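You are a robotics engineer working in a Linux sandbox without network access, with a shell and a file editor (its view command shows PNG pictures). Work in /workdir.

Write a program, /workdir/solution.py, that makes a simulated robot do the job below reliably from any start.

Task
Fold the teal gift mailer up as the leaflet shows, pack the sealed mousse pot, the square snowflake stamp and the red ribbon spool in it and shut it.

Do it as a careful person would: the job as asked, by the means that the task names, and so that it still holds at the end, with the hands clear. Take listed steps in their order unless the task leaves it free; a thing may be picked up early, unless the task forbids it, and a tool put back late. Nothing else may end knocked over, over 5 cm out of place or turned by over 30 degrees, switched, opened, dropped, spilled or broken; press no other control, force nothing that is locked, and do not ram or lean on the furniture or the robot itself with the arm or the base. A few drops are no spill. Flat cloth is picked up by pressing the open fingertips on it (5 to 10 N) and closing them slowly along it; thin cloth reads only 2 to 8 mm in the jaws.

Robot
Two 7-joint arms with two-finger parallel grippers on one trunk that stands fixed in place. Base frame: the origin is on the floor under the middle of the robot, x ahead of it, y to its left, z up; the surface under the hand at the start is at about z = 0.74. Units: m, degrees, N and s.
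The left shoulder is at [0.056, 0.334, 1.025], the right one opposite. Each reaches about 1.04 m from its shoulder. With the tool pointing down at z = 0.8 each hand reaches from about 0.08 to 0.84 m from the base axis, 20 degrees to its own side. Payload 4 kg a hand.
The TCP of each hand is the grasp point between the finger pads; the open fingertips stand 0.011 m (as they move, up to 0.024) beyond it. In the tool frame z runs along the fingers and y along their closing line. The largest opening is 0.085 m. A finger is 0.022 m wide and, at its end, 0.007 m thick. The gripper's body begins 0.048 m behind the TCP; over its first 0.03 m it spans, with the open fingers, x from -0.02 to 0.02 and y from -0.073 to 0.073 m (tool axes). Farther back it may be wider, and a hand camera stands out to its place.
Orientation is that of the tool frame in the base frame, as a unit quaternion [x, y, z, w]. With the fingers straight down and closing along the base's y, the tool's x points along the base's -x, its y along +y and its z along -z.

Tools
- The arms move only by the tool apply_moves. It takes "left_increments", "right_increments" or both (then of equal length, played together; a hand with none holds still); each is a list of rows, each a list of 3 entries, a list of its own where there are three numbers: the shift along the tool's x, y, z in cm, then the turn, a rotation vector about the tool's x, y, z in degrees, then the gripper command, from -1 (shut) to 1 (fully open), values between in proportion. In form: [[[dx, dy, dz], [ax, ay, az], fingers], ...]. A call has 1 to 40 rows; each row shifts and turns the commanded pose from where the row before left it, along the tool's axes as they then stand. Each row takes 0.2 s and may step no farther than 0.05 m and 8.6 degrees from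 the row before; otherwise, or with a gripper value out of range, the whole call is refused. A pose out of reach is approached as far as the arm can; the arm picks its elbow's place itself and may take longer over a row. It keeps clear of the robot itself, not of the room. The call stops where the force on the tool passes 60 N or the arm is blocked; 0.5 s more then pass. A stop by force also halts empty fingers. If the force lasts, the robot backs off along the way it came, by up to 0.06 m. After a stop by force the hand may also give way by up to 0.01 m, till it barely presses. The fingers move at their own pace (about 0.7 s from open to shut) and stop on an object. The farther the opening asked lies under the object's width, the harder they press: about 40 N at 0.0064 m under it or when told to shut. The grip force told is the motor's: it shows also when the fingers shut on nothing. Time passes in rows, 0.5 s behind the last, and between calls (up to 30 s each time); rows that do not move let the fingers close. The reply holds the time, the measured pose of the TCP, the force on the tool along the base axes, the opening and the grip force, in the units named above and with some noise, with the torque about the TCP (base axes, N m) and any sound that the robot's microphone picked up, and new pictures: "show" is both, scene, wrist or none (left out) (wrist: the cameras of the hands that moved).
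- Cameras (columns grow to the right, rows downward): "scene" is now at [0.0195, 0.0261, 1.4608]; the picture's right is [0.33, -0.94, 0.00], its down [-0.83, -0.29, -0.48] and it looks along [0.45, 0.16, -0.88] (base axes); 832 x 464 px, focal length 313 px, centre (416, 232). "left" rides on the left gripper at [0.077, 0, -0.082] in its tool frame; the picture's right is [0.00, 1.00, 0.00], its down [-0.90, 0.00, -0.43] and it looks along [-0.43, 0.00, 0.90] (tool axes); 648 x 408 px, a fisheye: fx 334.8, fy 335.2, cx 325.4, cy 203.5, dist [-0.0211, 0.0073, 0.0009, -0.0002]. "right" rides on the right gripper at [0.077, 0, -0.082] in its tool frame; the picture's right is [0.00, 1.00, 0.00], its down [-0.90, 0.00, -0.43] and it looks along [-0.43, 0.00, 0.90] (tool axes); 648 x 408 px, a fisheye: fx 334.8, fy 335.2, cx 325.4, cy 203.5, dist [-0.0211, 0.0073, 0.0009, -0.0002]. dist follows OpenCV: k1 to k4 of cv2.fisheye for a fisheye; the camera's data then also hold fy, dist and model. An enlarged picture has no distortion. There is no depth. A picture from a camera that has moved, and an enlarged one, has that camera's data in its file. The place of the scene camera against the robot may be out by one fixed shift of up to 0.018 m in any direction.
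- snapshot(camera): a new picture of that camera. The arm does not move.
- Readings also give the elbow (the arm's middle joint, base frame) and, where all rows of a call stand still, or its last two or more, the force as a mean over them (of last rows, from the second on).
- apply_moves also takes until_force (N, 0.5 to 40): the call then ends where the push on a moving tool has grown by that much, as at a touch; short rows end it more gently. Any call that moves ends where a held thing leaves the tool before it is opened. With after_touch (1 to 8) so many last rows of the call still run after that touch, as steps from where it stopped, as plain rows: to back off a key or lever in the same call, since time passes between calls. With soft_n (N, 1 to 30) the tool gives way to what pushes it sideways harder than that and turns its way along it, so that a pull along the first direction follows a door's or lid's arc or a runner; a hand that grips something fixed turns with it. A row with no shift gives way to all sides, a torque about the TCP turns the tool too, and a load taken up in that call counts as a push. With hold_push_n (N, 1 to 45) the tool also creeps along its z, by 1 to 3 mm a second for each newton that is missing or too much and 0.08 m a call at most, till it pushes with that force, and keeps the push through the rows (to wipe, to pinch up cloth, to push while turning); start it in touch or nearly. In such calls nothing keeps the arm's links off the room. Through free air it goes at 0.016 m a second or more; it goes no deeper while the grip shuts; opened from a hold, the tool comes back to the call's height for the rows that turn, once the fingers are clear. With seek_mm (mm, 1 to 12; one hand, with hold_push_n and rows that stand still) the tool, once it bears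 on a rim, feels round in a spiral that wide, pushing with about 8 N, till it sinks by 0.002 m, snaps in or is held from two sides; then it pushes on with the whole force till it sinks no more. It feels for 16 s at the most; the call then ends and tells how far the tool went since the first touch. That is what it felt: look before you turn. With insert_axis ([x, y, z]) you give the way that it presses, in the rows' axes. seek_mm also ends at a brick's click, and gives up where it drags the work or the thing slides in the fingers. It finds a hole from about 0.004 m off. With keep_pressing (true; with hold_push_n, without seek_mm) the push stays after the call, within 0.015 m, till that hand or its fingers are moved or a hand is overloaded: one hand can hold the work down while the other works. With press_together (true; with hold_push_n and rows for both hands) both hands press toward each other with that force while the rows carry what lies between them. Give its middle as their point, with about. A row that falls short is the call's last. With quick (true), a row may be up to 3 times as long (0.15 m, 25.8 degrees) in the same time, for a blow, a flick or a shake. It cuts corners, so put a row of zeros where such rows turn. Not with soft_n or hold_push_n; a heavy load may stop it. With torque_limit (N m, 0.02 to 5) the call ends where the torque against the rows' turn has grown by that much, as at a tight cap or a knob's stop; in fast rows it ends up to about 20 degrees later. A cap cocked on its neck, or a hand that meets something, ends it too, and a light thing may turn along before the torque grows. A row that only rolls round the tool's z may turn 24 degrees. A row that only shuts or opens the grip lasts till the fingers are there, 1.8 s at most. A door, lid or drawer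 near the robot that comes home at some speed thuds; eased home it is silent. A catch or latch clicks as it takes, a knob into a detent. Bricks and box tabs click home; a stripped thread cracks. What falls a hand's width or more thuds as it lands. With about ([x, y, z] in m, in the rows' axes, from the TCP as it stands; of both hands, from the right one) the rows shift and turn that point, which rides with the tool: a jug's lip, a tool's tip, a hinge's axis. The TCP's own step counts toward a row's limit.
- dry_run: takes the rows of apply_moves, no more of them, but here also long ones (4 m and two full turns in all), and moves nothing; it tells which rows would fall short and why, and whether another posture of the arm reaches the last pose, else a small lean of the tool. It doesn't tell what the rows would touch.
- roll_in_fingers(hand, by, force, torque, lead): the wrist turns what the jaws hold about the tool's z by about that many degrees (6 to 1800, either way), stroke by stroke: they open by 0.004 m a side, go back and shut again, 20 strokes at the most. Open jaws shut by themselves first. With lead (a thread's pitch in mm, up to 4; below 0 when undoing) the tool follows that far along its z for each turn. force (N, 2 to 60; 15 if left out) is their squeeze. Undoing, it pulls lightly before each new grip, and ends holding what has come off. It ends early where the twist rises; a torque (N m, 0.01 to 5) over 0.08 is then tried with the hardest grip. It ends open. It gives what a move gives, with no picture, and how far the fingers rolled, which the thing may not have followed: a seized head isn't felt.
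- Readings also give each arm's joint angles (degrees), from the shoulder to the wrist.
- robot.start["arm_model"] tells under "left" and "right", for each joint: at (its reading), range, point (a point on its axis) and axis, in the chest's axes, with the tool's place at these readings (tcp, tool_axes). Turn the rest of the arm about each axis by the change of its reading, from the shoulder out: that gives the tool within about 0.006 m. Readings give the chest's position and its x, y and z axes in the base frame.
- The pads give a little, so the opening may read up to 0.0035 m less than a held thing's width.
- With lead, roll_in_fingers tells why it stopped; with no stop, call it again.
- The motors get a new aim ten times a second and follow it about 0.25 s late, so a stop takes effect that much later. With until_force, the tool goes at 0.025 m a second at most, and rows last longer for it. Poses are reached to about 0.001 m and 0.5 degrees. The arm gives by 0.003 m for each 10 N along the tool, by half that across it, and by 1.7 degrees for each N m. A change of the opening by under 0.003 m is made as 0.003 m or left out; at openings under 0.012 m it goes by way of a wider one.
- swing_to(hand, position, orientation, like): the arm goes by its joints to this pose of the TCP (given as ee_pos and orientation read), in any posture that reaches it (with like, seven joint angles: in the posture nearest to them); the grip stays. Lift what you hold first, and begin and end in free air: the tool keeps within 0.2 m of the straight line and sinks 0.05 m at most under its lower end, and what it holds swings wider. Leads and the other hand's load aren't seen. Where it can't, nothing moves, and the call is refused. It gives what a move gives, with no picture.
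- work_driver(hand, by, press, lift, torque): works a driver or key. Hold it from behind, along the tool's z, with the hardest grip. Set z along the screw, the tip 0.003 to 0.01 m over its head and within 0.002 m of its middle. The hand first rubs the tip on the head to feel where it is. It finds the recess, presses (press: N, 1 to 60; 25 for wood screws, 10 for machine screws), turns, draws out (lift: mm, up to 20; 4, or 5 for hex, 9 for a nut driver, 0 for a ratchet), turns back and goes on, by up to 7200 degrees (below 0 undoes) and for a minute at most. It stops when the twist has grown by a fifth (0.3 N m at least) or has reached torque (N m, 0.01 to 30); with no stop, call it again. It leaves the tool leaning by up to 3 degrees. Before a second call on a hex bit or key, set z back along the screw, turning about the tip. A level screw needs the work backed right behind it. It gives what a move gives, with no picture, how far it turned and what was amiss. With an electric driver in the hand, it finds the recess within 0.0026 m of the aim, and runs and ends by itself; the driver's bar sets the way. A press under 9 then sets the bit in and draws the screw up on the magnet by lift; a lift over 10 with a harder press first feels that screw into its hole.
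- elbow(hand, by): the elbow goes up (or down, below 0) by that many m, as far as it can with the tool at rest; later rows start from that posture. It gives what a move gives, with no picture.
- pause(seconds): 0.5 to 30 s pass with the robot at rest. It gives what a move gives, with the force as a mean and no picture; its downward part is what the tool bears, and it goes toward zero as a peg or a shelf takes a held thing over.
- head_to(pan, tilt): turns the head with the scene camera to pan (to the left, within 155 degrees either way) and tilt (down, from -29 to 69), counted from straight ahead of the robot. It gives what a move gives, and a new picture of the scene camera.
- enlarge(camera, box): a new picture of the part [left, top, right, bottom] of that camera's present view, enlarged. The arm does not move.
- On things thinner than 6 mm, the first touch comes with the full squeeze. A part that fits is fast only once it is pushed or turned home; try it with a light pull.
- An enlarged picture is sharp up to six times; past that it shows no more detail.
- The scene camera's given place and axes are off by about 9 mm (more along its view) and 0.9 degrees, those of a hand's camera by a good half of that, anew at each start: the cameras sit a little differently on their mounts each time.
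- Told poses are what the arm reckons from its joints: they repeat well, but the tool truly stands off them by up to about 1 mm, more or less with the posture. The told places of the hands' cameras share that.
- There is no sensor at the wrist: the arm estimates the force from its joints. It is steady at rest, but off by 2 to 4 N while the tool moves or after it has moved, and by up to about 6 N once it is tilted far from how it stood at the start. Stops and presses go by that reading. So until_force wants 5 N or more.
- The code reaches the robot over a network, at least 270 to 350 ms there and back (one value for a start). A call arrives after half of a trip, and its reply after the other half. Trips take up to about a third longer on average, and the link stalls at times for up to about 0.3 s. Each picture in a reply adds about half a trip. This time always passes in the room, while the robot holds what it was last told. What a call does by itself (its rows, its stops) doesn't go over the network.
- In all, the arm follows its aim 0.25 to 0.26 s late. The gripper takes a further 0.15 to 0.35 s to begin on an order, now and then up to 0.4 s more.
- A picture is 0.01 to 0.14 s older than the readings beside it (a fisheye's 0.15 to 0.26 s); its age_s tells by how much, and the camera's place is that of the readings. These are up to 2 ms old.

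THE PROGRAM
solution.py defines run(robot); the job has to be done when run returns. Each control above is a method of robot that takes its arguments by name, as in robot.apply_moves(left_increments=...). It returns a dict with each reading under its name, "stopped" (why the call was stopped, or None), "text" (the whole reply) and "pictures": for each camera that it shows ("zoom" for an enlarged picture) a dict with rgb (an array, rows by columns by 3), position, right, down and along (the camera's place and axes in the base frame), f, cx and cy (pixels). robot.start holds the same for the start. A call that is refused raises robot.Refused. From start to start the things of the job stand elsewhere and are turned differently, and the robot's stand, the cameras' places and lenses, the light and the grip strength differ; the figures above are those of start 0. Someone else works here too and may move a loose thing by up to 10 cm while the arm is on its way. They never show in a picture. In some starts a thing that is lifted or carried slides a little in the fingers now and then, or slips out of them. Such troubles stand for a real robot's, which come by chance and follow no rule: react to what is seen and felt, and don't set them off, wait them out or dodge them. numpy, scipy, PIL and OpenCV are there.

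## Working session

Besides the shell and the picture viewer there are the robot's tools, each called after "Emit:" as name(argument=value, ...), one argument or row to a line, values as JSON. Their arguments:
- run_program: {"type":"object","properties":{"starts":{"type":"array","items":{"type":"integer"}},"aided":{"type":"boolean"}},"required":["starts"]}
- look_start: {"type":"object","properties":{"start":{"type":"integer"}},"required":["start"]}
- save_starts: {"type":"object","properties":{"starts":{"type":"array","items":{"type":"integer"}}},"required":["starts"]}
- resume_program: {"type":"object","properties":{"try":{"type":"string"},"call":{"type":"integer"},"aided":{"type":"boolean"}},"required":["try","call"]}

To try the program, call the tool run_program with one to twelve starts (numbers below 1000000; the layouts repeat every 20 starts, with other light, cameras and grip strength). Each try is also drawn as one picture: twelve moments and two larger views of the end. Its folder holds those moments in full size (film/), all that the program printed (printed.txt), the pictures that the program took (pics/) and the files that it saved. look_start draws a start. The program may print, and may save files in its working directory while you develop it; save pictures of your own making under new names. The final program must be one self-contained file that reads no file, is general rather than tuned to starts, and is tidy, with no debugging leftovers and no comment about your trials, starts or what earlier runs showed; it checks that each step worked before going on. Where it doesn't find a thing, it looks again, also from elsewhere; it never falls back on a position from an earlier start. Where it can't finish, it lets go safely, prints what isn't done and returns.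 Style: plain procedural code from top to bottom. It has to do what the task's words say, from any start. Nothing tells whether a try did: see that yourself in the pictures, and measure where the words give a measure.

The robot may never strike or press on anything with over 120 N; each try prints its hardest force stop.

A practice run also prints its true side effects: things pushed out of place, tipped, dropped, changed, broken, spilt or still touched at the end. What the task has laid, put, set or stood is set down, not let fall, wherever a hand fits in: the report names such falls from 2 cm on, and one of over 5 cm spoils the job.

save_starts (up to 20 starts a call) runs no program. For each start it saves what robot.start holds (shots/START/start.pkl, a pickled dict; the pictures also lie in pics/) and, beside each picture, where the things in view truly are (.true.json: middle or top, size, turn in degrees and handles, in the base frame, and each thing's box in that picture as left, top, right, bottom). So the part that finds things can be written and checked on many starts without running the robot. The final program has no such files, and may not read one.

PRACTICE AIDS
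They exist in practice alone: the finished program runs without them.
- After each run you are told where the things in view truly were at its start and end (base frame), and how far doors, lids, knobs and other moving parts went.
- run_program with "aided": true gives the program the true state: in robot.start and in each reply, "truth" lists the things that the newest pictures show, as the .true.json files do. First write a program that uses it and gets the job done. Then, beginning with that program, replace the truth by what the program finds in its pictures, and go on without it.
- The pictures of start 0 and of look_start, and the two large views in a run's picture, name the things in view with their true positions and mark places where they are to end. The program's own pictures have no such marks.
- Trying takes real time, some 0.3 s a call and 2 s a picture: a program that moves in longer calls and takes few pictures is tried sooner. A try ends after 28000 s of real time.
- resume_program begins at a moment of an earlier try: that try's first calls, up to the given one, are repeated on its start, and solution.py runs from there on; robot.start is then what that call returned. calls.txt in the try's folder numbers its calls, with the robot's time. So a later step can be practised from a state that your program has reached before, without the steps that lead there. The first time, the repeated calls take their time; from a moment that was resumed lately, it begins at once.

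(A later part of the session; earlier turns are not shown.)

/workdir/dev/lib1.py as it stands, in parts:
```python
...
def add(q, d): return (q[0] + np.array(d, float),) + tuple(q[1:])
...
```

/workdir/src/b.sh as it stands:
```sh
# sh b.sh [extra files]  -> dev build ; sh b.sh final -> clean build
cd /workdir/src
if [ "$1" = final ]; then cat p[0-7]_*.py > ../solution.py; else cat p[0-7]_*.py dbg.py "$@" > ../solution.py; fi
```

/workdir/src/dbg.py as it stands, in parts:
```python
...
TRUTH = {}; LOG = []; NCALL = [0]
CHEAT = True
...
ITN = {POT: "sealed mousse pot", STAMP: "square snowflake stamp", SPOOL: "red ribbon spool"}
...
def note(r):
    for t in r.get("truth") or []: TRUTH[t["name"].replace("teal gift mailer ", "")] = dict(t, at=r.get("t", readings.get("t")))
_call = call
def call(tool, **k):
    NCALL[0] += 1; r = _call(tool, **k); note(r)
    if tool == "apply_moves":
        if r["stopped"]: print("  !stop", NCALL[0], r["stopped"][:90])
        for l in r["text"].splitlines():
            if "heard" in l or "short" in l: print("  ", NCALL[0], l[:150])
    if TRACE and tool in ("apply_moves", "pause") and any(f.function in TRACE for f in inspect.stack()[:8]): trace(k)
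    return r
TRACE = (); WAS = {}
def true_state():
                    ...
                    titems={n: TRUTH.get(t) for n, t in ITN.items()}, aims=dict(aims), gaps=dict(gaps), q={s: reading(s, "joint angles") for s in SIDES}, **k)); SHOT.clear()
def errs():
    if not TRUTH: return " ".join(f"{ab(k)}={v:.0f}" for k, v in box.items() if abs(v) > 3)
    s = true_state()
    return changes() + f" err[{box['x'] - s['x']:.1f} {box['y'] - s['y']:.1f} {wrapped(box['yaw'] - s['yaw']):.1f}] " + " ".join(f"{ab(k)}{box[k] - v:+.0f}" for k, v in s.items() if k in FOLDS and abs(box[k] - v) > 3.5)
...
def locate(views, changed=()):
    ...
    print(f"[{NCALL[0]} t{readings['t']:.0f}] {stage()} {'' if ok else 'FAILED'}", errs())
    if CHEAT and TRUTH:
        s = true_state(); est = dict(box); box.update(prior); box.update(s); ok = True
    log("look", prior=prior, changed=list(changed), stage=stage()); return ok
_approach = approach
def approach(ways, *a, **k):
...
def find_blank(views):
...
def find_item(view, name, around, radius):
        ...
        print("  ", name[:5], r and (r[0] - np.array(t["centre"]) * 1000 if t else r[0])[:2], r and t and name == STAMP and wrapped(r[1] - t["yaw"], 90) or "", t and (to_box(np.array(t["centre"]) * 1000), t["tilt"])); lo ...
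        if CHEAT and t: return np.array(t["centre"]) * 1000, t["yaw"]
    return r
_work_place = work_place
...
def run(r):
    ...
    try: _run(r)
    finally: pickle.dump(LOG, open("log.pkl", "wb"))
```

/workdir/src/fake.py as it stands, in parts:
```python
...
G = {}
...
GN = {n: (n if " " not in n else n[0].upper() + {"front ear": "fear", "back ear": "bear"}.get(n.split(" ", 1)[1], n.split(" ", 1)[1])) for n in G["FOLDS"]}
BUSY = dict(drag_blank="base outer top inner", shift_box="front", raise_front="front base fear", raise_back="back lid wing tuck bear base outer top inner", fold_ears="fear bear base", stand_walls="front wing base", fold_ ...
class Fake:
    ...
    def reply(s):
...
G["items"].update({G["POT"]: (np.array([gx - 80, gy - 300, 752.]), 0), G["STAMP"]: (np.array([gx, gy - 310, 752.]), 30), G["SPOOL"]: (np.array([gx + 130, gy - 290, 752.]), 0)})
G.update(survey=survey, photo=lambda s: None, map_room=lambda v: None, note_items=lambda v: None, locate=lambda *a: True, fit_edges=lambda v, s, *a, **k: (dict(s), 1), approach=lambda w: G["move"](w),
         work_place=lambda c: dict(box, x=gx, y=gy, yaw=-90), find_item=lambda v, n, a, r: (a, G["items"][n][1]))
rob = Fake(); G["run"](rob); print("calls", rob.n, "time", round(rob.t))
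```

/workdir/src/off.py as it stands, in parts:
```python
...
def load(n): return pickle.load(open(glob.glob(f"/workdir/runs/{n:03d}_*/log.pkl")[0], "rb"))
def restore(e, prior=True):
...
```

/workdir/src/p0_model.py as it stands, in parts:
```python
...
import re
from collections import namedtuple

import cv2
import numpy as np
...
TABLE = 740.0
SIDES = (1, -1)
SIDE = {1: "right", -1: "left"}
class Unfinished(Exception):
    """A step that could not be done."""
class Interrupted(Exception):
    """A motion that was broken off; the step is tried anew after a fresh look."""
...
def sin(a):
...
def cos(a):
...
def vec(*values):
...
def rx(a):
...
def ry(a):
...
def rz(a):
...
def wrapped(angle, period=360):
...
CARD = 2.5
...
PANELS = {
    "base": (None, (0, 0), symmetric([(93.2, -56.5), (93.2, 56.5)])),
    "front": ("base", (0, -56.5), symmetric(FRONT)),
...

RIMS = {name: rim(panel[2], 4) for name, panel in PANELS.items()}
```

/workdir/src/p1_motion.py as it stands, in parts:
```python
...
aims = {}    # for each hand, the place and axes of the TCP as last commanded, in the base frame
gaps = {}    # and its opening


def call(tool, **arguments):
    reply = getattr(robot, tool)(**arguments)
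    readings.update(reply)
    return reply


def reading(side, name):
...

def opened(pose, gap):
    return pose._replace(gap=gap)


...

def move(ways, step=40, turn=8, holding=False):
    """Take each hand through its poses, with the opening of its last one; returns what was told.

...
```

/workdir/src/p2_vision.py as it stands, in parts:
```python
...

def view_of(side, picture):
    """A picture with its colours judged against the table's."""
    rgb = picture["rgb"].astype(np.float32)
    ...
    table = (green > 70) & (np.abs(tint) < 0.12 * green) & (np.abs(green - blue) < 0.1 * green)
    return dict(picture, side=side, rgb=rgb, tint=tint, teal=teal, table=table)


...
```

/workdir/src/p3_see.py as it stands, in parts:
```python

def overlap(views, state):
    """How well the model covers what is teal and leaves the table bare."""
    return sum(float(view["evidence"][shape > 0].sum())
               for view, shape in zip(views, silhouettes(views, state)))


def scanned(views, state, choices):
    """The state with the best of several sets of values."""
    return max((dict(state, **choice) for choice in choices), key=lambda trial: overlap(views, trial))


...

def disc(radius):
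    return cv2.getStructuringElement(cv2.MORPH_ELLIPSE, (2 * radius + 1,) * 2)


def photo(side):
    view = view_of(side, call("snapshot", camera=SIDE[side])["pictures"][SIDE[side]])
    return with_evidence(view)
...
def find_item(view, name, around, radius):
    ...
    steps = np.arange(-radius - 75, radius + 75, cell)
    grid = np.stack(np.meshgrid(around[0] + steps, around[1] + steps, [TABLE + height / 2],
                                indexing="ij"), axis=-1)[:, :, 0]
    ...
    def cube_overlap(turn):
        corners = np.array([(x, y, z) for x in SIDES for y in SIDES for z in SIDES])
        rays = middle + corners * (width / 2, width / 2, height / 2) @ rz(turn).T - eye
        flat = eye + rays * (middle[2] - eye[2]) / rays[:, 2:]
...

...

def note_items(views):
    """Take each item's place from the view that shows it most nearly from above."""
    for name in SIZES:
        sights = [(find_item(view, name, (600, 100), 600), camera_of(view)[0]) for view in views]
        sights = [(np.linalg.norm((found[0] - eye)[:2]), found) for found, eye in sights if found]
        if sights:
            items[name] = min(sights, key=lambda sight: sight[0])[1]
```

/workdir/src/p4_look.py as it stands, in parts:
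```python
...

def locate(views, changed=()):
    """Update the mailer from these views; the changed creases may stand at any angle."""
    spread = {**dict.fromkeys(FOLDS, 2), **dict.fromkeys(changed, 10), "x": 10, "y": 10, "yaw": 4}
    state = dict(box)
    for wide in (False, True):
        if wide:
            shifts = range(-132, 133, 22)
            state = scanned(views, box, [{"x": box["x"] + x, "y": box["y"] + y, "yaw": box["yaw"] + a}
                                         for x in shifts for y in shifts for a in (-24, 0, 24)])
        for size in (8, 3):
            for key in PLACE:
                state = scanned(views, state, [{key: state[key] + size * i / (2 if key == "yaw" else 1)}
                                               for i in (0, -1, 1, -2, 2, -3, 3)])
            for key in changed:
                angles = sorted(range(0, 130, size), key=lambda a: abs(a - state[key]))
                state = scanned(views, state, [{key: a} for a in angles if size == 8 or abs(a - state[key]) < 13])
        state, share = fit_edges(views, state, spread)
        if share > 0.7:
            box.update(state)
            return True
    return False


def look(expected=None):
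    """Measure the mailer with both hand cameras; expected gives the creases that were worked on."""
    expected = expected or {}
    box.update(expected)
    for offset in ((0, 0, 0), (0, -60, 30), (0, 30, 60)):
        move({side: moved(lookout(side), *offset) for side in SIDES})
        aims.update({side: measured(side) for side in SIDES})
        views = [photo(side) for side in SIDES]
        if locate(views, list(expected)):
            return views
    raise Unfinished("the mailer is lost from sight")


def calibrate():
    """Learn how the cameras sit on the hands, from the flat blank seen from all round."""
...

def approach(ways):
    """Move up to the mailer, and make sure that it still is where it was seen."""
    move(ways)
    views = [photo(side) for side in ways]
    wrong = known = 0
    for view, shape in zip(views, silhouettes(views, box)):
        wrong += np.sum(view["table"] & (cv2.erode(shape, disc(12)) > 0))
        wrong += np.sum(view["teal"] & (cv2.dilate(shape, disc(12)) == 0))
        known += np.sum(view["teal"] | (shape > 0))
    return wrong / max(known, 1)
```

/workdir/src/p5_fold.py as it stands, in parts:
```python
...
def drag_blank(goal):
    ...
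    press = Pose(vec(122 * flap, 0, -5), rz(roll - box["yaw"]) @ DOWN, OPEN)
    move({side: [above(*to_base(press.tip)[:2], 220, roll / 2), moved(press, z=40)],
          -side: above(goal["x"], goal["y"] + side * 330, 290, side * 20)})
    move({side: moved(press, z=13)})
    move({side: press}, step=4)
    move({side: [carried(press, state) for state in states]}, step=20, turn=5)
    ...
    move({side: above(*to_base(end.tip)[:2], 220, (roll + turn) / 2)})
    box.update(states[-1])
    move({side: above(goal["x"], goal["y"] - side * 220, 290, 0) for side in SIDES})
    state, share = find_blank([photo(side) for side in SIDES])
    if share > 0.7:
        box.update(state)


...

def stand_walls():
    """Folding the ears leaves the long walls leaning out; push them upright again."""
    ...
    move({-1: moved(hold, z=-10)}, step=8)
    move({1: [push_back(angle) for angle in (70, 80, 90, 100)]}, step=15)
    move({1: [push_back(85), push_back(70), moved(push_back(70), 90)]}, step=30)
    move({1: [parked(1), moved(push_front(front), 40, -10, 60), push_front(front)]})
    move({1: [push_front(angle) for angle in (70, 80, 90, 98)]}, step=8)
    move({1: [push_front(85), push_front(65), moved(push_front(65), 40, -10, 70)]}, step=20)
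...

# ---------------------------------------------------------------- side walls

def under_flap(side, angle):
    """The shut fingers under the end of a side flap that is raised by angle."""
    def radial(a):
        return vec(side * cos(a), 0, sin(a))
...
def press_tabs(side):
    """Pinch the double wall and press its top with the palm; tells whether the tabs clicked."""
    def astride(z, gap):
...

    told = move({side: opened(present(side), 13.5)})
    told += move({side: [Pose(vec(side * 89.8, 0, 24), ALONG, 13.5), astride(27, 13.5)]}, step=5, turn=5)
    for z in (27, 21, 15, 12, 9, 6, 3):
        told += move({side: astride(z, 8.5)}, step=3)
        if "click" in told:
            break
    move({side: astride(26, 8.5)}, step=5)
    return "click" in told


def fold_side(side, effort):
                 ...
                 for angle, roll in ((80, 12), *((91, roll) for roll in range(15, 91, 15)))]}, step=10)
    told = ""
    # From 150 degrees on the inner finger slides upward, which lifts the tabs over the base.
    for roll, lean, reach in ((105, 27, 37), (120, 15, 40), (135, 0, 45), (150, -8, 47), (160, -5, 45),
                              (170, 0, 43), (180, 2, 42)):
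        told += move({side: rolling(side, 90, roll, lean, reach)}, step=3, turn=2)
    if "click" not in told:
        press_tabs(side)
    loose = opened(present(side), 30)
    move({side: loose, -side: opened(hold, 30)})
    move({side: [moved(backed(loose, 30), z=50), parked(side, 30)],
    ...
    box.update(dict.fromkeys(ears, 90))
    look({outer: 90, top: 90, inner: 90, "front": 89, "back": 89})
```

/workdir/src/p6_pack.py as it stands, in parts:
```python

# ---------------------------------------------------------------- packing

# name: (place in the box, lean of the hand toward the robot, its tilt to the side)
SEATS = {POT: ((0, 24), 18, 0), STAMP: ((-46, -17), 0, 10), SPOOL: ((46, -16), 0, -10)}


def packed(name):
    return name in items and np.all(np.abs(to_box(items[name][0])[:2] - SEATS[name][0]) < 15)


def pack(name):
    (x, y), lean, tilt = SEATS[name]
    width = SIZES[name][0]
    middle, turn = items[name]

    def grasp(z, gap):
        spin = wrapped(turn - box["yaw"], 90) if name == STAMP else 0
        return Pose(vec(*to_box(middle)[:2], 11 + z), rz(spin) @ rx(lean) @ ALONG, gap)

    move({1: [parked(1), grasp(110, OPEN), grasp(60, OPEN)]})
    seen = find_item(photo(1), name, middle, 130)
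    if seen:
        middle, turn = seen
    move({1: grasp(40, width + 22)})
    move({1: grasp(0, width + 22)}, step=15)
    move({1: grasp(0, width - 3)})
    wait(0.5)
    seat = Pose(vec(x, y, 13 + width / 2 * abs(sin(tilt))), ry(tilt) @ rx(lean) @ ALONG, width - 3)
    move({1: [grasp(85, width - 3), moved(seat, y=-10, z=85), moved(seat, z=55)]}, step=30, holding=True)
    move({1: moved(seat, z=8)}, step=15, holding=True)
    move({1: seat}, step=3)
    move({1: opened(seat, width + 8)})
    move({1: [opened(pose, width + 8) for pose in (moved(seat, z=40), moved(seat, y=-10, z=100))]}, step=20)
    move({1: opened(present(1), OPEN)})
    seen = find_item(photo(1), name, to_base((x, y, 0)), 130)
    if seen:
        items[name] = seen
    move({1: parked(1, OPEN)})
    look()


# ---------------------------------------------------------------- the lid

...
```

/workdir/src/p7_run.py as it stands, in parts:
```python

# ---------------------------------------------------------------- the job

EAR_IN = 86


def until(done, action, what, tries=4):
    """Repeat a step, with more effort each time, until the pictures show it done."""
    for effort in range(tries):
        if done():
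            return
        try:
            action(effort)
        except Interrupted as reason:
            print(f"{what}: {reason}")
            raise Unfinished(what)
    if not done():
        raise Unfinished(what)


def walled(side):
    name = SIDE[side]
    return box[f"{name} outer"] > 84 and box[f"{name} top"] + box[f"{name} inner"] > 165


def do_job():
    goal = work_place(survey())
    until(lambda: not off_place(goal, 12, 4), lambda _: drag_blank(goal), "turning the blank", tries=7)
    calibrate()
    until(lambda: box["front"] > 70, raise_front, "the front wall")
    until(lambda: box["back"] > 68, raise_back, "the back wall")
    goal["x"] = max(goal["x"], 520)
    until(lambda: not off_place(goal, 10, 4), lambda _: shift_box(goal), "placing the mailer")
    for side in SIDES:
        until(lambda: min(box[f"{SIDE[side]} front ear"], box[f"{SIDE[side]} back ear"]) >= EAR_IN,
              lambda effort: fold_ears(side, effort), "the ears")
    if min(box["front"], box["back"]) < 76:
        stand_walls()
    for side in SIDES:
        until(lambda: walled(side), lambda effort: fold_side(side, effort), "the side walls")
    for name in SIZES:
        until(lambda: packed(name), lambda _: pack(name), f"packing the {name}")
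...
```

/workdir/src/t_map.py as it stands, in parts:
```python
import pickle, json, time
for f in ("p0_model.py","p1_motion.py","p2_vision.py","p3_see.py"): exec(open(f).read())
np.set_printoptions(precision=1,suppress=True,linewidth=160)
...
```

```bash
cd /workdir/src; python3 - <<'E'
def sub(f, a, b):
    s = open(f).read(); assert s.count(a) == 1, (f, a, s.count(a)); open(f, 'w').write(s.replace(a, b))
# ---- motion
sub('p1_motion.py', '''gaps = {}    # and its opening
''', '''gaps = {}    # and its opening
sounds = []
''')
sub('p1_motion.py', '''    readings.update(reply)
    return reply
''', '''    readings.update(reply)
    sounds.extend(re.findall(r"\\w+", " ".join(re.findall("heard:(.*)", reply["text"]))))
    return reply
''')
s = open('p1_motion.py').read()
s = s[:s.index('def move(ways')] + '''def move(ways, step=40, turn=8, holding=False, **options):
    """Take each hand through its poses, with the opening of its last one.

    step and turn are the most that a hand does in one row. With holding, losing what the
    fingers hold breaks the motion off.
    """
    ways = {side: [way] if isinstance(way, Pose) else way for side, way in ways.items()}
    gaps.update({side: float(np.clip(way[-1].gap, 0, OPEN)) for side, way in ways.items()})
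    stations = [{side: tcp_of(way[min(i, len(way) - 1)]) for side, way in ways.items()}
                for i in range(max(map(len, ways.values())))]
    setbacks = 0
    while stations:
        path = subdivided(stations, step, turn)
        part, stations = path[:40], path[40:]
        rows = {f"{SIDE[side]}_increments": rows_for(side, part) for side in ways}
        stopped = call("apply_moves", **rows, **options)["stopped"]
        aims.update(part[-1])
        short = [side for side in ways if stopped or astray(side)]
        aims.update({side: measured(side) for side in short})
        if stopped and (holding or "left the tool" not in stopped):
            raise Interrupted(stopped)
        if short:
            setbacks += 1
            row = re.search(r"row (\\d+)", stopped or "")
            stations = path[min(int(row[1]), len(part)) - 1 if row else len(part) - 1:]
        if setbacks > 3:
            raise Interrupted("a hand does not get to its place")


def wait(seconds):
    call("pause", seconds=seconds)


def withdraw():
    """Let go, and take each hand back along its fingers and then up."""
    aims.update({side: measured(side) for side in SIDES})
    low = [side for side in SIDES if present(side).tip[2] < 260]
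    loose = {side: opened(present(side), gaps[side] + 20) for side in low}
    clear = {side: backed(pose, 70) for side, pose in loose.items()}
    for ways in (loose, clear, {side: moved(pose, z=60) for side, pose in clear.items()}):
        if ways:
            with suppress(Interrupted):
                move(ways, step=20)
'''
open('p1_motion.py', 'w').write(s)
sub('p1_motion.py', '''def opened(pose, gap):
    return pose._replace(gap=gap)''', '''def opened(pose, gap):
    return pose._replace(gap=min(gap, OPEN))''')
sub('p0_model.py', 'from collections import namedtuple\n', 'from collections import namedtuple\nfrom contextlib import suppress\n')
# ---- vision
sub('p2_vision.py', '''    return dict(picture, side=side, rgb=rgb, tint=tint, teal=teal, table=table)''',
'''    around = cv2.morphologyEx(tint, cv2.MORPH_CLOSE, disc(5))
    cuts = cv2.GaussianBlur(np.clip((around - tint) / np.maximum(around, 15) - 0.3, 0, 1), (0, 0), 1.5)
    return dict(picture, side=side, rgb=rgb, tint=tint, teal=teal, table=table, cuts=cuts)''')
sub('p2_vision.py', '''def view_of(side, picture):
    """A picture with its colours judged against the table's."""''', '''def disc(radius):
    return cv2.getStructuringElement(cv2.MORPH_ELLIPSE, (2 * radius + 1,) * 2)


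def view_of(side, picture):
    """A picture with its colours judged against the table's; cuts marks the card's brown edges."""''')
sub('p3_see.py', '''def disc(radius):
    return cv2.getStructuringElement(cv2.MORPH_ELLIPSE, (2 * radius + 1,) * 2)


''', '')
sub('p3_see.py', '''def overlap(views, state):
    """How well the model covers what is teal and leaves the table bare."""
    return sum(float(view["evidence"][shape > 0].sum())
               for view, shape in zip(views, silhouettes(views, state)))
''', '''def overlap(views, state):
    """How well the model covers what is teal, leaves the table bare and follows the cut edges."""
    tops = on_panels(state, UPPER_EDGES)
    return sum(float(view["evidence"][shape > 0].sum()) + 25 * sample(view["cuts"], project(view, tops)).sum()
               for view, shape in zip(views, silhouettes(views, state)))
''')
sub('p3_see.py', '''    return max((dict(state, **choice) for choice in choices), key=lambda trial: overlap(views, trial))''',
'''    return max((dict(state, **choice) for choice in choices),
               key=lambda trial: overlap(views, trial) - 3 * sum(abs(trial[key] - box[key]) for key in FOLDS))''')
sub('p3_see.py', '''    """The state with the best of several sets of values."""''', '''    """The state with the best of several sets of values; in doubt, creases stay as they were."""''')
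sub('p0_model.py', '''RIMS = {name: rim(panel[2], 4) for name, panel in PANELS.items()}
''', '''RIMS = {name: rim(panel[2], 4) for name, panel in PANELS.items()}

# The cut edges that face up while the mailer stands open.
UPPER_EDGES = {name: points[normals[:, 1] * np.sign(points[:, 1]) > 0.5] + (0, 0, CARD / 2)
               for name, (points, normals) in RIMS.items() if name.endswith(("front", "ear", "wing"))}
''')
E
python3 - <<'E'
import re
f='/workdir/src/p4_look.py'; s=open(f).read()
s=s[:s.index('def locate(')]+'''def locate(views, changed=()):
    """Update the mailer from these views; the changed creases may stand at any angle."""
    state = dict(box)
    for wide in (False, True):
        if wide:
            shifts = range(-132, 133, 22)
            state = scanned(views, box, [{"x": box["x"] + x, "y": box["y"] + y, "yaw": box["yaw"] + a}
                                         for x in shifts for y in shifts for a in (-40, -20, 0, 20, 40)])
        for size, span in ((8, 130), (3, 13), (1, 5)):
            for key in PLACE:
                state = scanned(views, state, [{key: state[key] + size * i / (2 if key == "yaw" else 1)}
                                               for i in (0, -1, 1, -2, 2, -3, 3)])
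            for key in changed:
                angles = state[key] + np.arange(-span, span + 1, min(size, 4))
                state = scanned(views, state, [{key: a} for a in angles if -5 < a < 135])
        spread = {**dict.fromkeys(FOLDS, 1.5), **dict.fromkeys(changed, 3), "x": 10, "y": 10, "yaw": 4}
        state, share = fit_edges(views, state, spread)
        if share > 0.7:
            box.update(state)
            return True
    return False


def look(expected=None):
    """Measure the mailer with both hand cameras; expected gives the creases that were worked on."""
    expected = expected or {}
    box.update(expected)
    for offset in ((0, 0, 0), (0, -60, 30), (0, 30, 60)):
        move({side: carried(moved(lookout(side), *offset), dict(box, yaw=-90)) for side in SIDES})
        views = [photo(side) for side in SIDES]
        if locate(views, list(expected)) or locate(views, FOLDS):
            return views
    raise Unfinished("the mailer is lost from sight")


'''+s[s.index('def calibrate('):s.index('def approach(')]+'''def approach(ways):
    """Move up to the mailer, and make sure that it still is where it was seen."""
    move(ways)
    views = [photo(side) for side in ways]
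    area = sum(np.count_nonzero(shape) for shape in silhouettes(views, box))
    nudged = scanned(views, box, [{key: box[key] + step} for key in PLACE for step in (-40, -12, 12, 40)])
    if overlap(views, box) < max(0.25 * area, overlap(views, nudged) - 0.01 * area):
        raise Interrupted("the mailer has moved")
'''
open(f,'w').write(s)
E
cat > t_look.py <<'E'
from off import *
def ab(n): return {"front": "F", "back": "B", "tuck": "T"}.get(n) or (n[0].upper() + "".join(w[0] for w in n.split()[1:]) if " " in n else n)
ALL = "all" in sys.argv
for n in [a for a in sys.argv[1:] if a.isdigit()]:
  for e in load(int(n)):
    if e['kind']=='look' and e['truth']:
        vs=restore(e)[-2:]; t=time.time(); ok=locate(vs,FOLDS if ALL else e['changed']); s=e['truth']
        print(n,e['call'],e['stage'],ok,np.array([box[k]-s[k] for k in PLACE])," ".join(f"{ab(k)}{v:.0f}{box[k]-v:+.0f}" for k,v in s.items() if k in FOLDS and (abs(box[k]-v)>2.5 or k in e['changed'])),round(time.time()-t,1))
E
python3 t_look.py 43; python3 t_look.py 43 all; cat > t_app.py <<'E'
from off import *
def test(views):
    area = sum(np.count_nonzero(shape) for shape in silhouettes(views, box))
    nudged = scanned(views, box, [{key: box[key] + step} for key in PLACE for step in (-40, -12, 12, 40)])
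    o = overlap(views, box); return o / area, (overlap(views, nudged) - o) / area
for n in sys.argv[1:]:
  for e in load(int(n)):
    if e['kind']=='approach':
        vs=restore(e)[-2:]; a,b=test(vs); keep=dict(box); out=[]
        for d in (15,30,60,100):
            miss=0
            for ang in range(0,360,45):
                box.update(x=keep['x']+d*cos(ang),y=keep['y']+d*sin(ang)); u,v=test(vs); miss+= u>0.25 and v<0.01
            out.append(int(miss))
        print(n,e['stage'],round(a,2),round(b,3),out)
E
python3 t_app.py 43
```

```text
43 29 calibrate True [-1.8  0.5 -0.2]  0.5
43 55 raise_front True [-0.2 -1.2 -0.3]  0.5
43 75 raise_back True [ 0.  -1.2  0.1] lid1-1 0.5
43 85 shift_box True [-0.9 -0.4 -0.5]  0.3
43 101 fold_ears True [-1.  -0.1 -0.4] Rbe89+1 Rfe88+2 0.6
43 117 fold_ears True [-0.3 -0.5  0.1] Lbe91+3 Lfe94+3 0.6
43 130 stand_walls True [-0.4 -0.3 -0.2] Rw6-3 0.4
43 164 fold_side True [-0.3 -1.3 -0.2] Ri101-3 Rt78+10 Ro90-2 0.7
43 194 fold_side True [-0.  -0.9 -0.2] Lo90-2 Lt82+8 Li97-7 0.7
43 211 pack True [ 0.3 -0.4 -0.1]  0.3
43 228 pack True [ 0.2 -1.1 -0.2]  0.3
43 245 pack True [-0.1 -0.9 -0.2]  0.3
43 258 fold_tuck True [-0.1 -1.3 -0. ] lid-1+2 T80-1 0.5
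43 274 fold_wing True [-0.7 -1.1 -0.2] Rw86+3 0.4
43 288 fold_wing True [-0.3 -1.  -0.1] Lw89+4 0.4
43 308 shut_lid True [-0.6 -0.8  0. ] Rw89-3 0.5
43 29 calibrate True [-1.8  0.6 -0.2]  1.6
43 55 raise_front True [-0.2 -1.1 -0.3] Rt0-3 Ro0+3 1.6
43 75 raise_back True [ 0.  -1.1  0.1] lid1+0 Lt0+4 Li0-3 1.6
43 85 shift_box True [-0.9 -0.4 -0.5]  1.6
43 101 fold_ears True [-1.1 -0.  -0.4] Lbe-1+3 Rbe89+0 Ri0+4 Rfe88+0 1.7
43 117 fold_ears True [-0.3 -0.6  0.1] Lbe91+4 T0+3 Lt0+5 Lfe94+2 1.7
43 130 stand_walls True [-0.4 -0.2 -0.1] Lbe91+3 T0-3 Li-0-3 Lfe93+3 Ri-0+4 1.7
43 164 fold_side True [-0.2 -1.2 -0.2] Lbe91+4 Ri101-4 Rt78+11 Ro90-2 Rfe90-3 1.7
43 194 fold_side True [-0.1 -0.6 -0.3] Lo90-1 Lt82+8 Li97-7 Rt78+11 1.7
43 211 pack True [ 0.3 -0.  -0.2] Lbe90-4 1.7
43 228 pack True [ 0.1 -1.  -0.2] Rt78+12 1.7
43 245 pack True [-0.1 -0.7 -0.1] Ri101-4 Rt78+12 1.7
43 258 fold_tuck True [-0.1 -1.3  0.1] lid-1+2 T80-1 Rw6+3 1.6
43 274 fold_wing True [-0.7 -0.8 -0.3] Lbe90-4 Rw86+3 1.6
43 288 fold_wing True [-0.2 -0.7 -0. ] Lw89+6 Lbe90-4 Ri101-4 Rt78+12 1.6
43 308 shut_lid True [-0.4 -0.9  0.1] Lbe90-3 Rw89-3 Rbe90-4 Ri101-4 Rt78+11 1.7
43 raise_front 0.81 -0.014 [0, 0, 0, 0]
43 raise_back 0.87 -0.025 [1, 0, 0, 0]
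43 shift_box 0.85 -0.017 [1, 0, 0, 0]
43 fold_ears 0.78 -0.034 [0, 0, 0, 0]
43 fold_ears 0.79 -0.023 [0, 0, 0, 0]
43 stand_walls 0.83 -0.01 [0, 0, 0, 0]
43 fold_side 0.83 -0.049 [0, 0, 0, 0]
43 fold_side 0.9 -0.027 [0, 0, 0, 0]
43 fold_tuck 0.63 -0.075 [0, 0, 0, 0]
43 fold_wing 0.75 -0.048 [0, 0, 0, 0]
43 fold_wing 0.75 -0.067 [0, 0, 0, 0]
43 shut_lid 0.63 -0.057 [0, 0, 0, 0]
```

```bash
cd /workdir/src; python3 - <<'E'
def sub(f, a, b):
    s = open(f).read(); assert s.count(a) == 1, (f, a, s.count(a)); open(f, 'w').write(s.replace(a, b))
f='p6_pack.py'; s=open(f).read()
s='''

# ---------------------------------------------------------------- packing

# name: (place in the box, lean of the hand toward the robot, its tilt to the side)
SEATS = {POT: ((0, 24), 18, 0), STAMP: ((-46, -17), 0, 10), SPOOL: ((46, -16), 0, -10)}


def packed(name):
    return name in items and np.all(np.abs(to_box(items[name][0])[:2]) < (68, 38))


def search_items():
    """Look over the table from several places until every item has been seen."""
    for outward, y, tilt in ((0, -40, -25), (0, 40, 8), (120, -40, -25), (120, 40, 8)):
        if len(items) == len(SIZES):
            return
        move({side: Pose(vec(side * (220 + outward), y, 290), rx(tilt) @ ALONG, OPEN) for side in SIDES})
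        note_items([photo(side) for side in SIDES], [name for name in SIZES if name not in items])


def sight(name):
    """Measure an item's place with the right hand's camera straight above it."""
    for _ in range(4):
        search_items()
        if name not in items:
            break
        middle = items.pop(name)[0]
        x, y, _ = to_box(middle)
        move({1: Pose(vec(x, y + 77, 120 if x > 200 else 290), ALONG, OPEN)})
        seen = find_item(photo(1), name, middle, 140)
        if seen:
            items[name] = seen
            if np.linalg.norm(seen[0] - middle) < 25:
                return seen
    raise Unfinished(f"the {name} was not found")


def freest_spin(name):
    """The turn of the hand at which its fingers have most room beside an item."""
    middle, turn = to_box(items[name][0]), wrapped(items[name][1] - box["yaw"], 90)
    spins = (turn, turn - 90) if name == STAMP else range(-120, 31, 30)

    def cost(spin):
        fingers = middle + np.outer(SIDES, rz(spin)[:, 0]) * 40
        room_left = [np.linalg.norm(np.maximum(np.abs(fingers[:, :2]) - (95, 58), 0), axis=1).min() - 45]
        room_left += [np.linalg.norm(fingers - to_box(place), axis=1).min() - 42
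                      for other, (place, _) in items.items() if other != name]
        return abs(spin) / 30 - min(0, *room_left)

    return min(spins, key=cost)


def pick(name):
    """Take an item from the table; returns the hand's pose as it grips."""
    width, lean = SIZES[name][0], SEATS[name][1]
    middle, _ = sight(name)
    grasp = Pose(vec(*to_box(middle)[:2], 11), rz(freest_spin(name)) @ rx(lean) @ ALONG, width + 24)
    move({1: [moved(grasp, z=110), moved(grasp, z=35)]})
    seen = find_item(photo(1), name, middle, 140)
    if not seen or np.linalg.norm(seen[0] - middle) > 12:
        raise Interrupted(f"the {name} has moved")
    move({1: grasp}, step=10, until_force=8)
    grasp = opened(grasp, width - 3)
    move({1: grasp})
    wait(0.5)
    if reading(1, "grip_force") < 2:
        raise Interrupted(f"the {name} is not between the fingers")
    return grasp


def pack(name):
    (x, y), lean, tilt = SEATS[name]
    width = SIZES[name][0]
    grasp = pick(name)
    seat = Pose(vec(x, y, 13 + width / 2 * abs(sin(tilt))), ry(tilt) @ rx(lean) @ ALONG, grasp.gap)
    move({1: [moved(grasp, z=75), moved(seat, y=-10, z=75), moved(seat, z=65)]}, step=30, holding=True)
    photo(1)
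    move({1: moved(seat, z=10)}, step=10, holding=True, until_force=8)
    move({1: seat}, step=3)
    loose = opened(seat, width + 8)
    move({1: loose})
    move({1: [moved(loose, z=40), moved(loose, y=-10, z=100)]}, step=20)
    look()


'''+s[s.index('# ---------------------------------------------------------------- the lid'):]
open(f,'w').write(s)
sub('p3_see.py','''def note_items(views):
    """Take each item's place from the view that shows it most nearly from above."""
    for name in SIZES:
        sights = [(find_item(view, name, (600, 100), 600), camera_of(view)[0]) for view in views]
        sights = [(np.linalg.norm((found[0] - eye)[:2]), found) for found, eye in sights if found]
        if sights:''','''def note_items(views, names=SIZES):
    """Take each item's place from the view that shows it most nearly from above."""
    for name in names:
        sights = [(find_item(view, name, (box["x"], box["y"] - 80), 480), camera_of(view)[0]) for view in views]
        sights = [(np.linalg.norm((found[0] - eye)[:2]), found) for found, eye in sights if found]
        if sights:''')
sub('p3_see.py','[TABLE + height / 2],','[TABLE + 0.75 * height],')
sub('p3_see.py','''        rays = middle + corners * (width / 2, width / 2, height / 2) @ rz(turn).T - eye''','''        rays = middle + (corners - (0, 0, 0.5)) * (width / 2, width / 2, height / 2) @ rz(turn).T - eye''')
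sub('p4_look.py','''        if locate(views, list(expected)) or locate(views, FOLDS):
            return views''','''        if locate(views, list(expected)) or locate(views, FOLDS):
            note_items(views)
            return views''')
sub('p5_fold.py','''    """Pinch the double wall and press its top with the palm; tells whether the tabs clicked."""''','''    """Pinch the double wall and press its top with the palm until the tabs click."""''')
sub('p5_fold.py','''    told = move({side: opened(present(side), 13.5)})
    told += move(''','''    move({side: opened(present(side), 13.5)})
    move(''')
sub('p5_fold.py','''        told += move({side: astride(z, 8.5)}, step=3)
        if "click" in told:
            break
    move({side: astride(26, 8.5)}, step=5)
    return "click" in told
''','''        if "click" not in sounds:
            move({side: astride(z, 8.5)}, step=3)
    move({side: astride(26, 8.5)}, step=5)
''')
sub('p5_fold.py','''    told = ""
''','''    sounds.clear()
''')
sub('p5_fold.py','''        told += move({side: rolling(side, 90, roll, lean, reach)}, step=3, turn=2)
    if "click" not in told:
        press_tabs(side)
''','''        move({side: rolling(side, 90, roll, lean, reach)}, step=3, turn=2)
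    if "click" not in sounds:
        press_tabs(side)
    latched[side] = "click" in sounds
''')
sub('p5_fold.py','''    look({outer: 90, top: 90, inner: 90, "front": 89, "back": 89})''','''    look({outer: 90, top: 81, inner: 99, "front": 89, "back": 89})''')
sub('p5_fold.py','''# ---------------------------------------------------------------- side walls
''','''# ---------------------------------------------------------------- side walls

latched = dict.fromkeys(SIDES, False)

''')
sub('p5_fold.py','''    move({side: [above(*to_base(press.tip)[:2], 220, roll / 2), moved(press, z=40)],
          -side: above(goal["x"], goal["y"] + side * 330, 290, side * 20)})
    move({side: moved(press, z=13)})
''','''    approach({side: [above(*to_base(press.tip)[:2], 220, roll / 2), moved(press, z=45)],
              -side: above(goal["x"], goal["y"] + side * 330, 290, side * 20)})
    move({side: moved(press, z=13)})
''')
sub('p5_fold.py','''    box.update(states[-1])
    move({side: above(goal["x"], goal["y"] - side * 220, 290, 0) for side in SIDES})
    state, share = find_blank([photo(side) for side in SIDES])
    if share > 0.7:
        box.update(state)
''','''    box.update(states[-1])
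    look()
''')
open('p7_run.py','w').write('''

# ---------------------------------------------------------------- the job

EAR_IN = 87


def until(done, action, what, goal=None, tries=4):
    """Repeat a step, with more effort each time, until the pictures show it done.

    With a goal, the mailer is first put back there if it has strayed.
    """
    effort = 0
    for _ in range(tries + 3):
        if done() or effort == tries:
            break
        if goal and off_place(goal, 30, 9):
            place(goal)
        try:
            action(effort)
            effort += 1
        except Interrupted as reason:
            print(f"Starting anew on {what}: {reason}")
            withdraw()
            look({name: box[name] for name in FOLDS})
    if not done():
        raise Unfinished(what)


def place(goal):
    slide = shift_box if box["front"] > 50 else drag_blank
    until(lambda: not off_place(goal, 14, 5), lambda _: slide(goal), "placing the mailer", tries=7)


def ears_in(side):
    return min(box[f"{SIDE[side]} front ear"], box[f"{SIDE[side]} back ear"]) >= EAR_IN


def do_job():
    goal = work_place(survey())
    place(goal)
    calibrate()
    until(lambda: box["front"] > 70, raise_front, "the front wall", goal)
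    until(lambda: box["back"] > 68, raise_back, "the back wall", goal)
    goal["x"] = max(goal["x"], 520)
    for side in SIDES:
        until(lambda: ears_in(side), lambda effort: fold_ears(side, effort), "the ears", goal)
    until(lambda: min(box["front"], box["back"]) > 75, stand_walls, "the long walls", goal)
    for side in SIDES:
        until(lambda: latched[side] and box[f"{SIDE[side]} outer"] > 82,
              lambda effort: fold_side(side, effort), "the side walls", goal)
    for name in SIZES:
        until(lambda: packed(name), lambda _: pack(name), f"packing the {name}", goal)
    until(lambda: box["tuck"] > 72, lambda effort: fold_tuck(146 + 10 * effort), "the tuck flap", goal)
    for side in SIDES:
        until(lambda: box[f"{SIDE[side]} wing"] > 86, lambda effort: fold_wing(side, effort), "the wings", goal)
    until(lambda: box["lid"] > 86, shut_lid, "shutting the lid", goal)


def run(the_robot):
    global robot
    robot = the_robot
    readings.update(robot.start)
    for side in SIDES:
        aims[side], gaps[side] = measured(side), float(reading(side, "gripper_width")) * 1000
    try:
        do_job()
    except (Unfinished, Interrupted, robot.Refused) as reason:
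        withdraw()
        print(f"Not done: {reason}")
''')
sub('p5_fold.py','def stand_walls():','def stand_walls(effort):')
sub('p5_fold.py','for angle in (70, 80, 90, 100)]}','for angle in (70, 80, 90, 100 + 5 * effort)]}')
sub('p5_fold.py','for angle in (70, 80, 90, 98)]}','for angle in (70, 80, 90, 98 + 5 * effort)]}')
# ---- debug
sub('dbg.py','''    if CHEAT and TRUTH:
        s = true_state(); est = dict(box); box.update(prior); box.update(s); ok = True
''','''    if CHEAT and TRUTH:
        s = true_state(); bad = {k: v for k, v in s.items() if abs(wrapped(box[k] - v)) > (13 if k.endswith(("top", "inner")) else 7 if k in FOLDS else 4.5)}
        if bad or not ok: print("   CHEAT", list(bad)); box.update(s); ok = True
''')
sub('dbg.py','''        if CHEAT and t: return np.array(t["centre"]) * 1000, t["yaw"]
''','')
sub('dbg.py','''def errs():
    if not TRUTH: return " ".join(f"{ab(k)}={v:.0f}" for k, v in box.items() if abs(v) > 3)''','''def errs():
    if not TRUTH:
        out = " ".join(f"{ab(k)}={v:.0f}" for k, v in box.items() if abs(v - WAS.get(k, 0)) > 2.5); WAS.update({k: v for k, v in box.items() if abs(v - WAS.get(k, 0)) > 2.5}); return out''')
sub('dbg.py','''    if TRACE and tool''','''    for l in r["text"].splitlines():
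        if "heard" in l and tool != "apply_moves": print("  ", NCALL[0], l[:150])
    if TRACE and tool''')
sub('dbg.py','''    for t in r.get("truth") or []: TRUTH[t["name"].replace("teal gift mailer ", "")] = dict(t, at=r.get("t", readings.get("t")))''','''    for t in r.get("truth") or []: TRUTH[t["name"].replace("teal gift mailer ", "")] = dict(t, at=r.get("t", readings.get("t")))
    for k, t in TRUTH.items():
        if "pivot" not in t and "centre" in t and (k in ITN.values() or k == "teal gift mailer"): HIST.setdefault(k, []).append((NCALL[0], t["at"], t["centre"], t.get("yaw"), t.get("tilt")))
HIST = {}''')
sub('dbg.py','''    finally: pickle.dump(LOG, open("log.pkl", "wb"))''','''    finally: pickle.dump(LOG, open("log.pkl", "wb")); pickle.dump(HIST, open("hist.pkl", "wb"))
_pack = pack
def pack(name):
    try: _pack(name)
    finally:
        t = TRUTH.get(ITN[name]); print("   packed", name[:5], name in items and to_box(items[name][0])[:2], t and (to_box(np.array(t["centre"]) * 1000), t["tilt"]))''')
sub('fake.py','note_items=lambda v: None','note_items=lambda v: None, sounds=type("S", (list,), dict(__contains__=lambda s, k: rob.n % 7 == 0 or sys._getframe(1).f_code.co_name == "fold_side" and "latched" in traceback.extract_stack()[-2].line))(), packed=lambda n: n in DONE, pack=lambda n: (_pack(n), DONE.add(n)), SEEN=dict(G["items"])')
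sub('fake.py','G.update(survey=survey','DONE = set(); _pack = G["pack"]\nG.update(survey=survey')
sub('fake.py','G["items"][n][1]))','G["SEEN"][n][1]))')
sub('fake.py','shut_lid="lid tuck wing front")','shut_lid="lid tuck wing front", press_tabs="front outer top inner fear bear")')
E
python3 fake.py 500 276 -126 450 140 @ik; python3 fake.py 549 65 54 500 140 @ik;  sh b.sh
```

```text
!! calibrate:86 (24 rows): {'left IK': (23, 7, [-43.0, 35.0, -50.0, 82.0, 1.0, 82.0, 175.0])}
!! look:70 (13 rows): {'left IK': (12, 2, [-42.0, 38.0, -53.0, 79.0, 4.0, 84.0, 175.0])}
!! fold_ears:176 (11 rows): {'left IK': (9, 4, [-44.0, 87.0, -78.0, 60.0, 35.0, 81.0, 175.0])}
!! fold_side:284 (15 rows): {'left reach': (2, 253)}
!! fold_wing:117 (23 rows): {'left IK': (7, 3, [-13.0, 63.0, 25.0, 50.0, 120.0, -117.0, -24.0])}
calls 215 time 531
!! fold_ears:176 (12 rows): {'left IK': (11, 2, [-42.0, 91.0, -87.0, 57.0, 43.0, 88.0, 175.0])}
!! press_tabs:243 (12 rows): {'left reach': (11, 255)}
!! press_tabs:246 (1 rows): {'left reach': (0, 255)}
!! press_tabs:247 (4 rows): {'left reach': (3, 255)}
!! fold_side:284 (15 rows): {'left reach': (3, 246), 'left IK': (2, 9, [-21.0, 53.0, -59.0, 145.0, 137.0, 71.0, 42.0])}
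!! shut_lid:149 (5 rows): {'right reach': (3, 254), 'right IK': (4, 6, [3.0, 58.0, -39.0, 145.0, 5.0, -65.0, 130.0])}
calls 215 time 543
```

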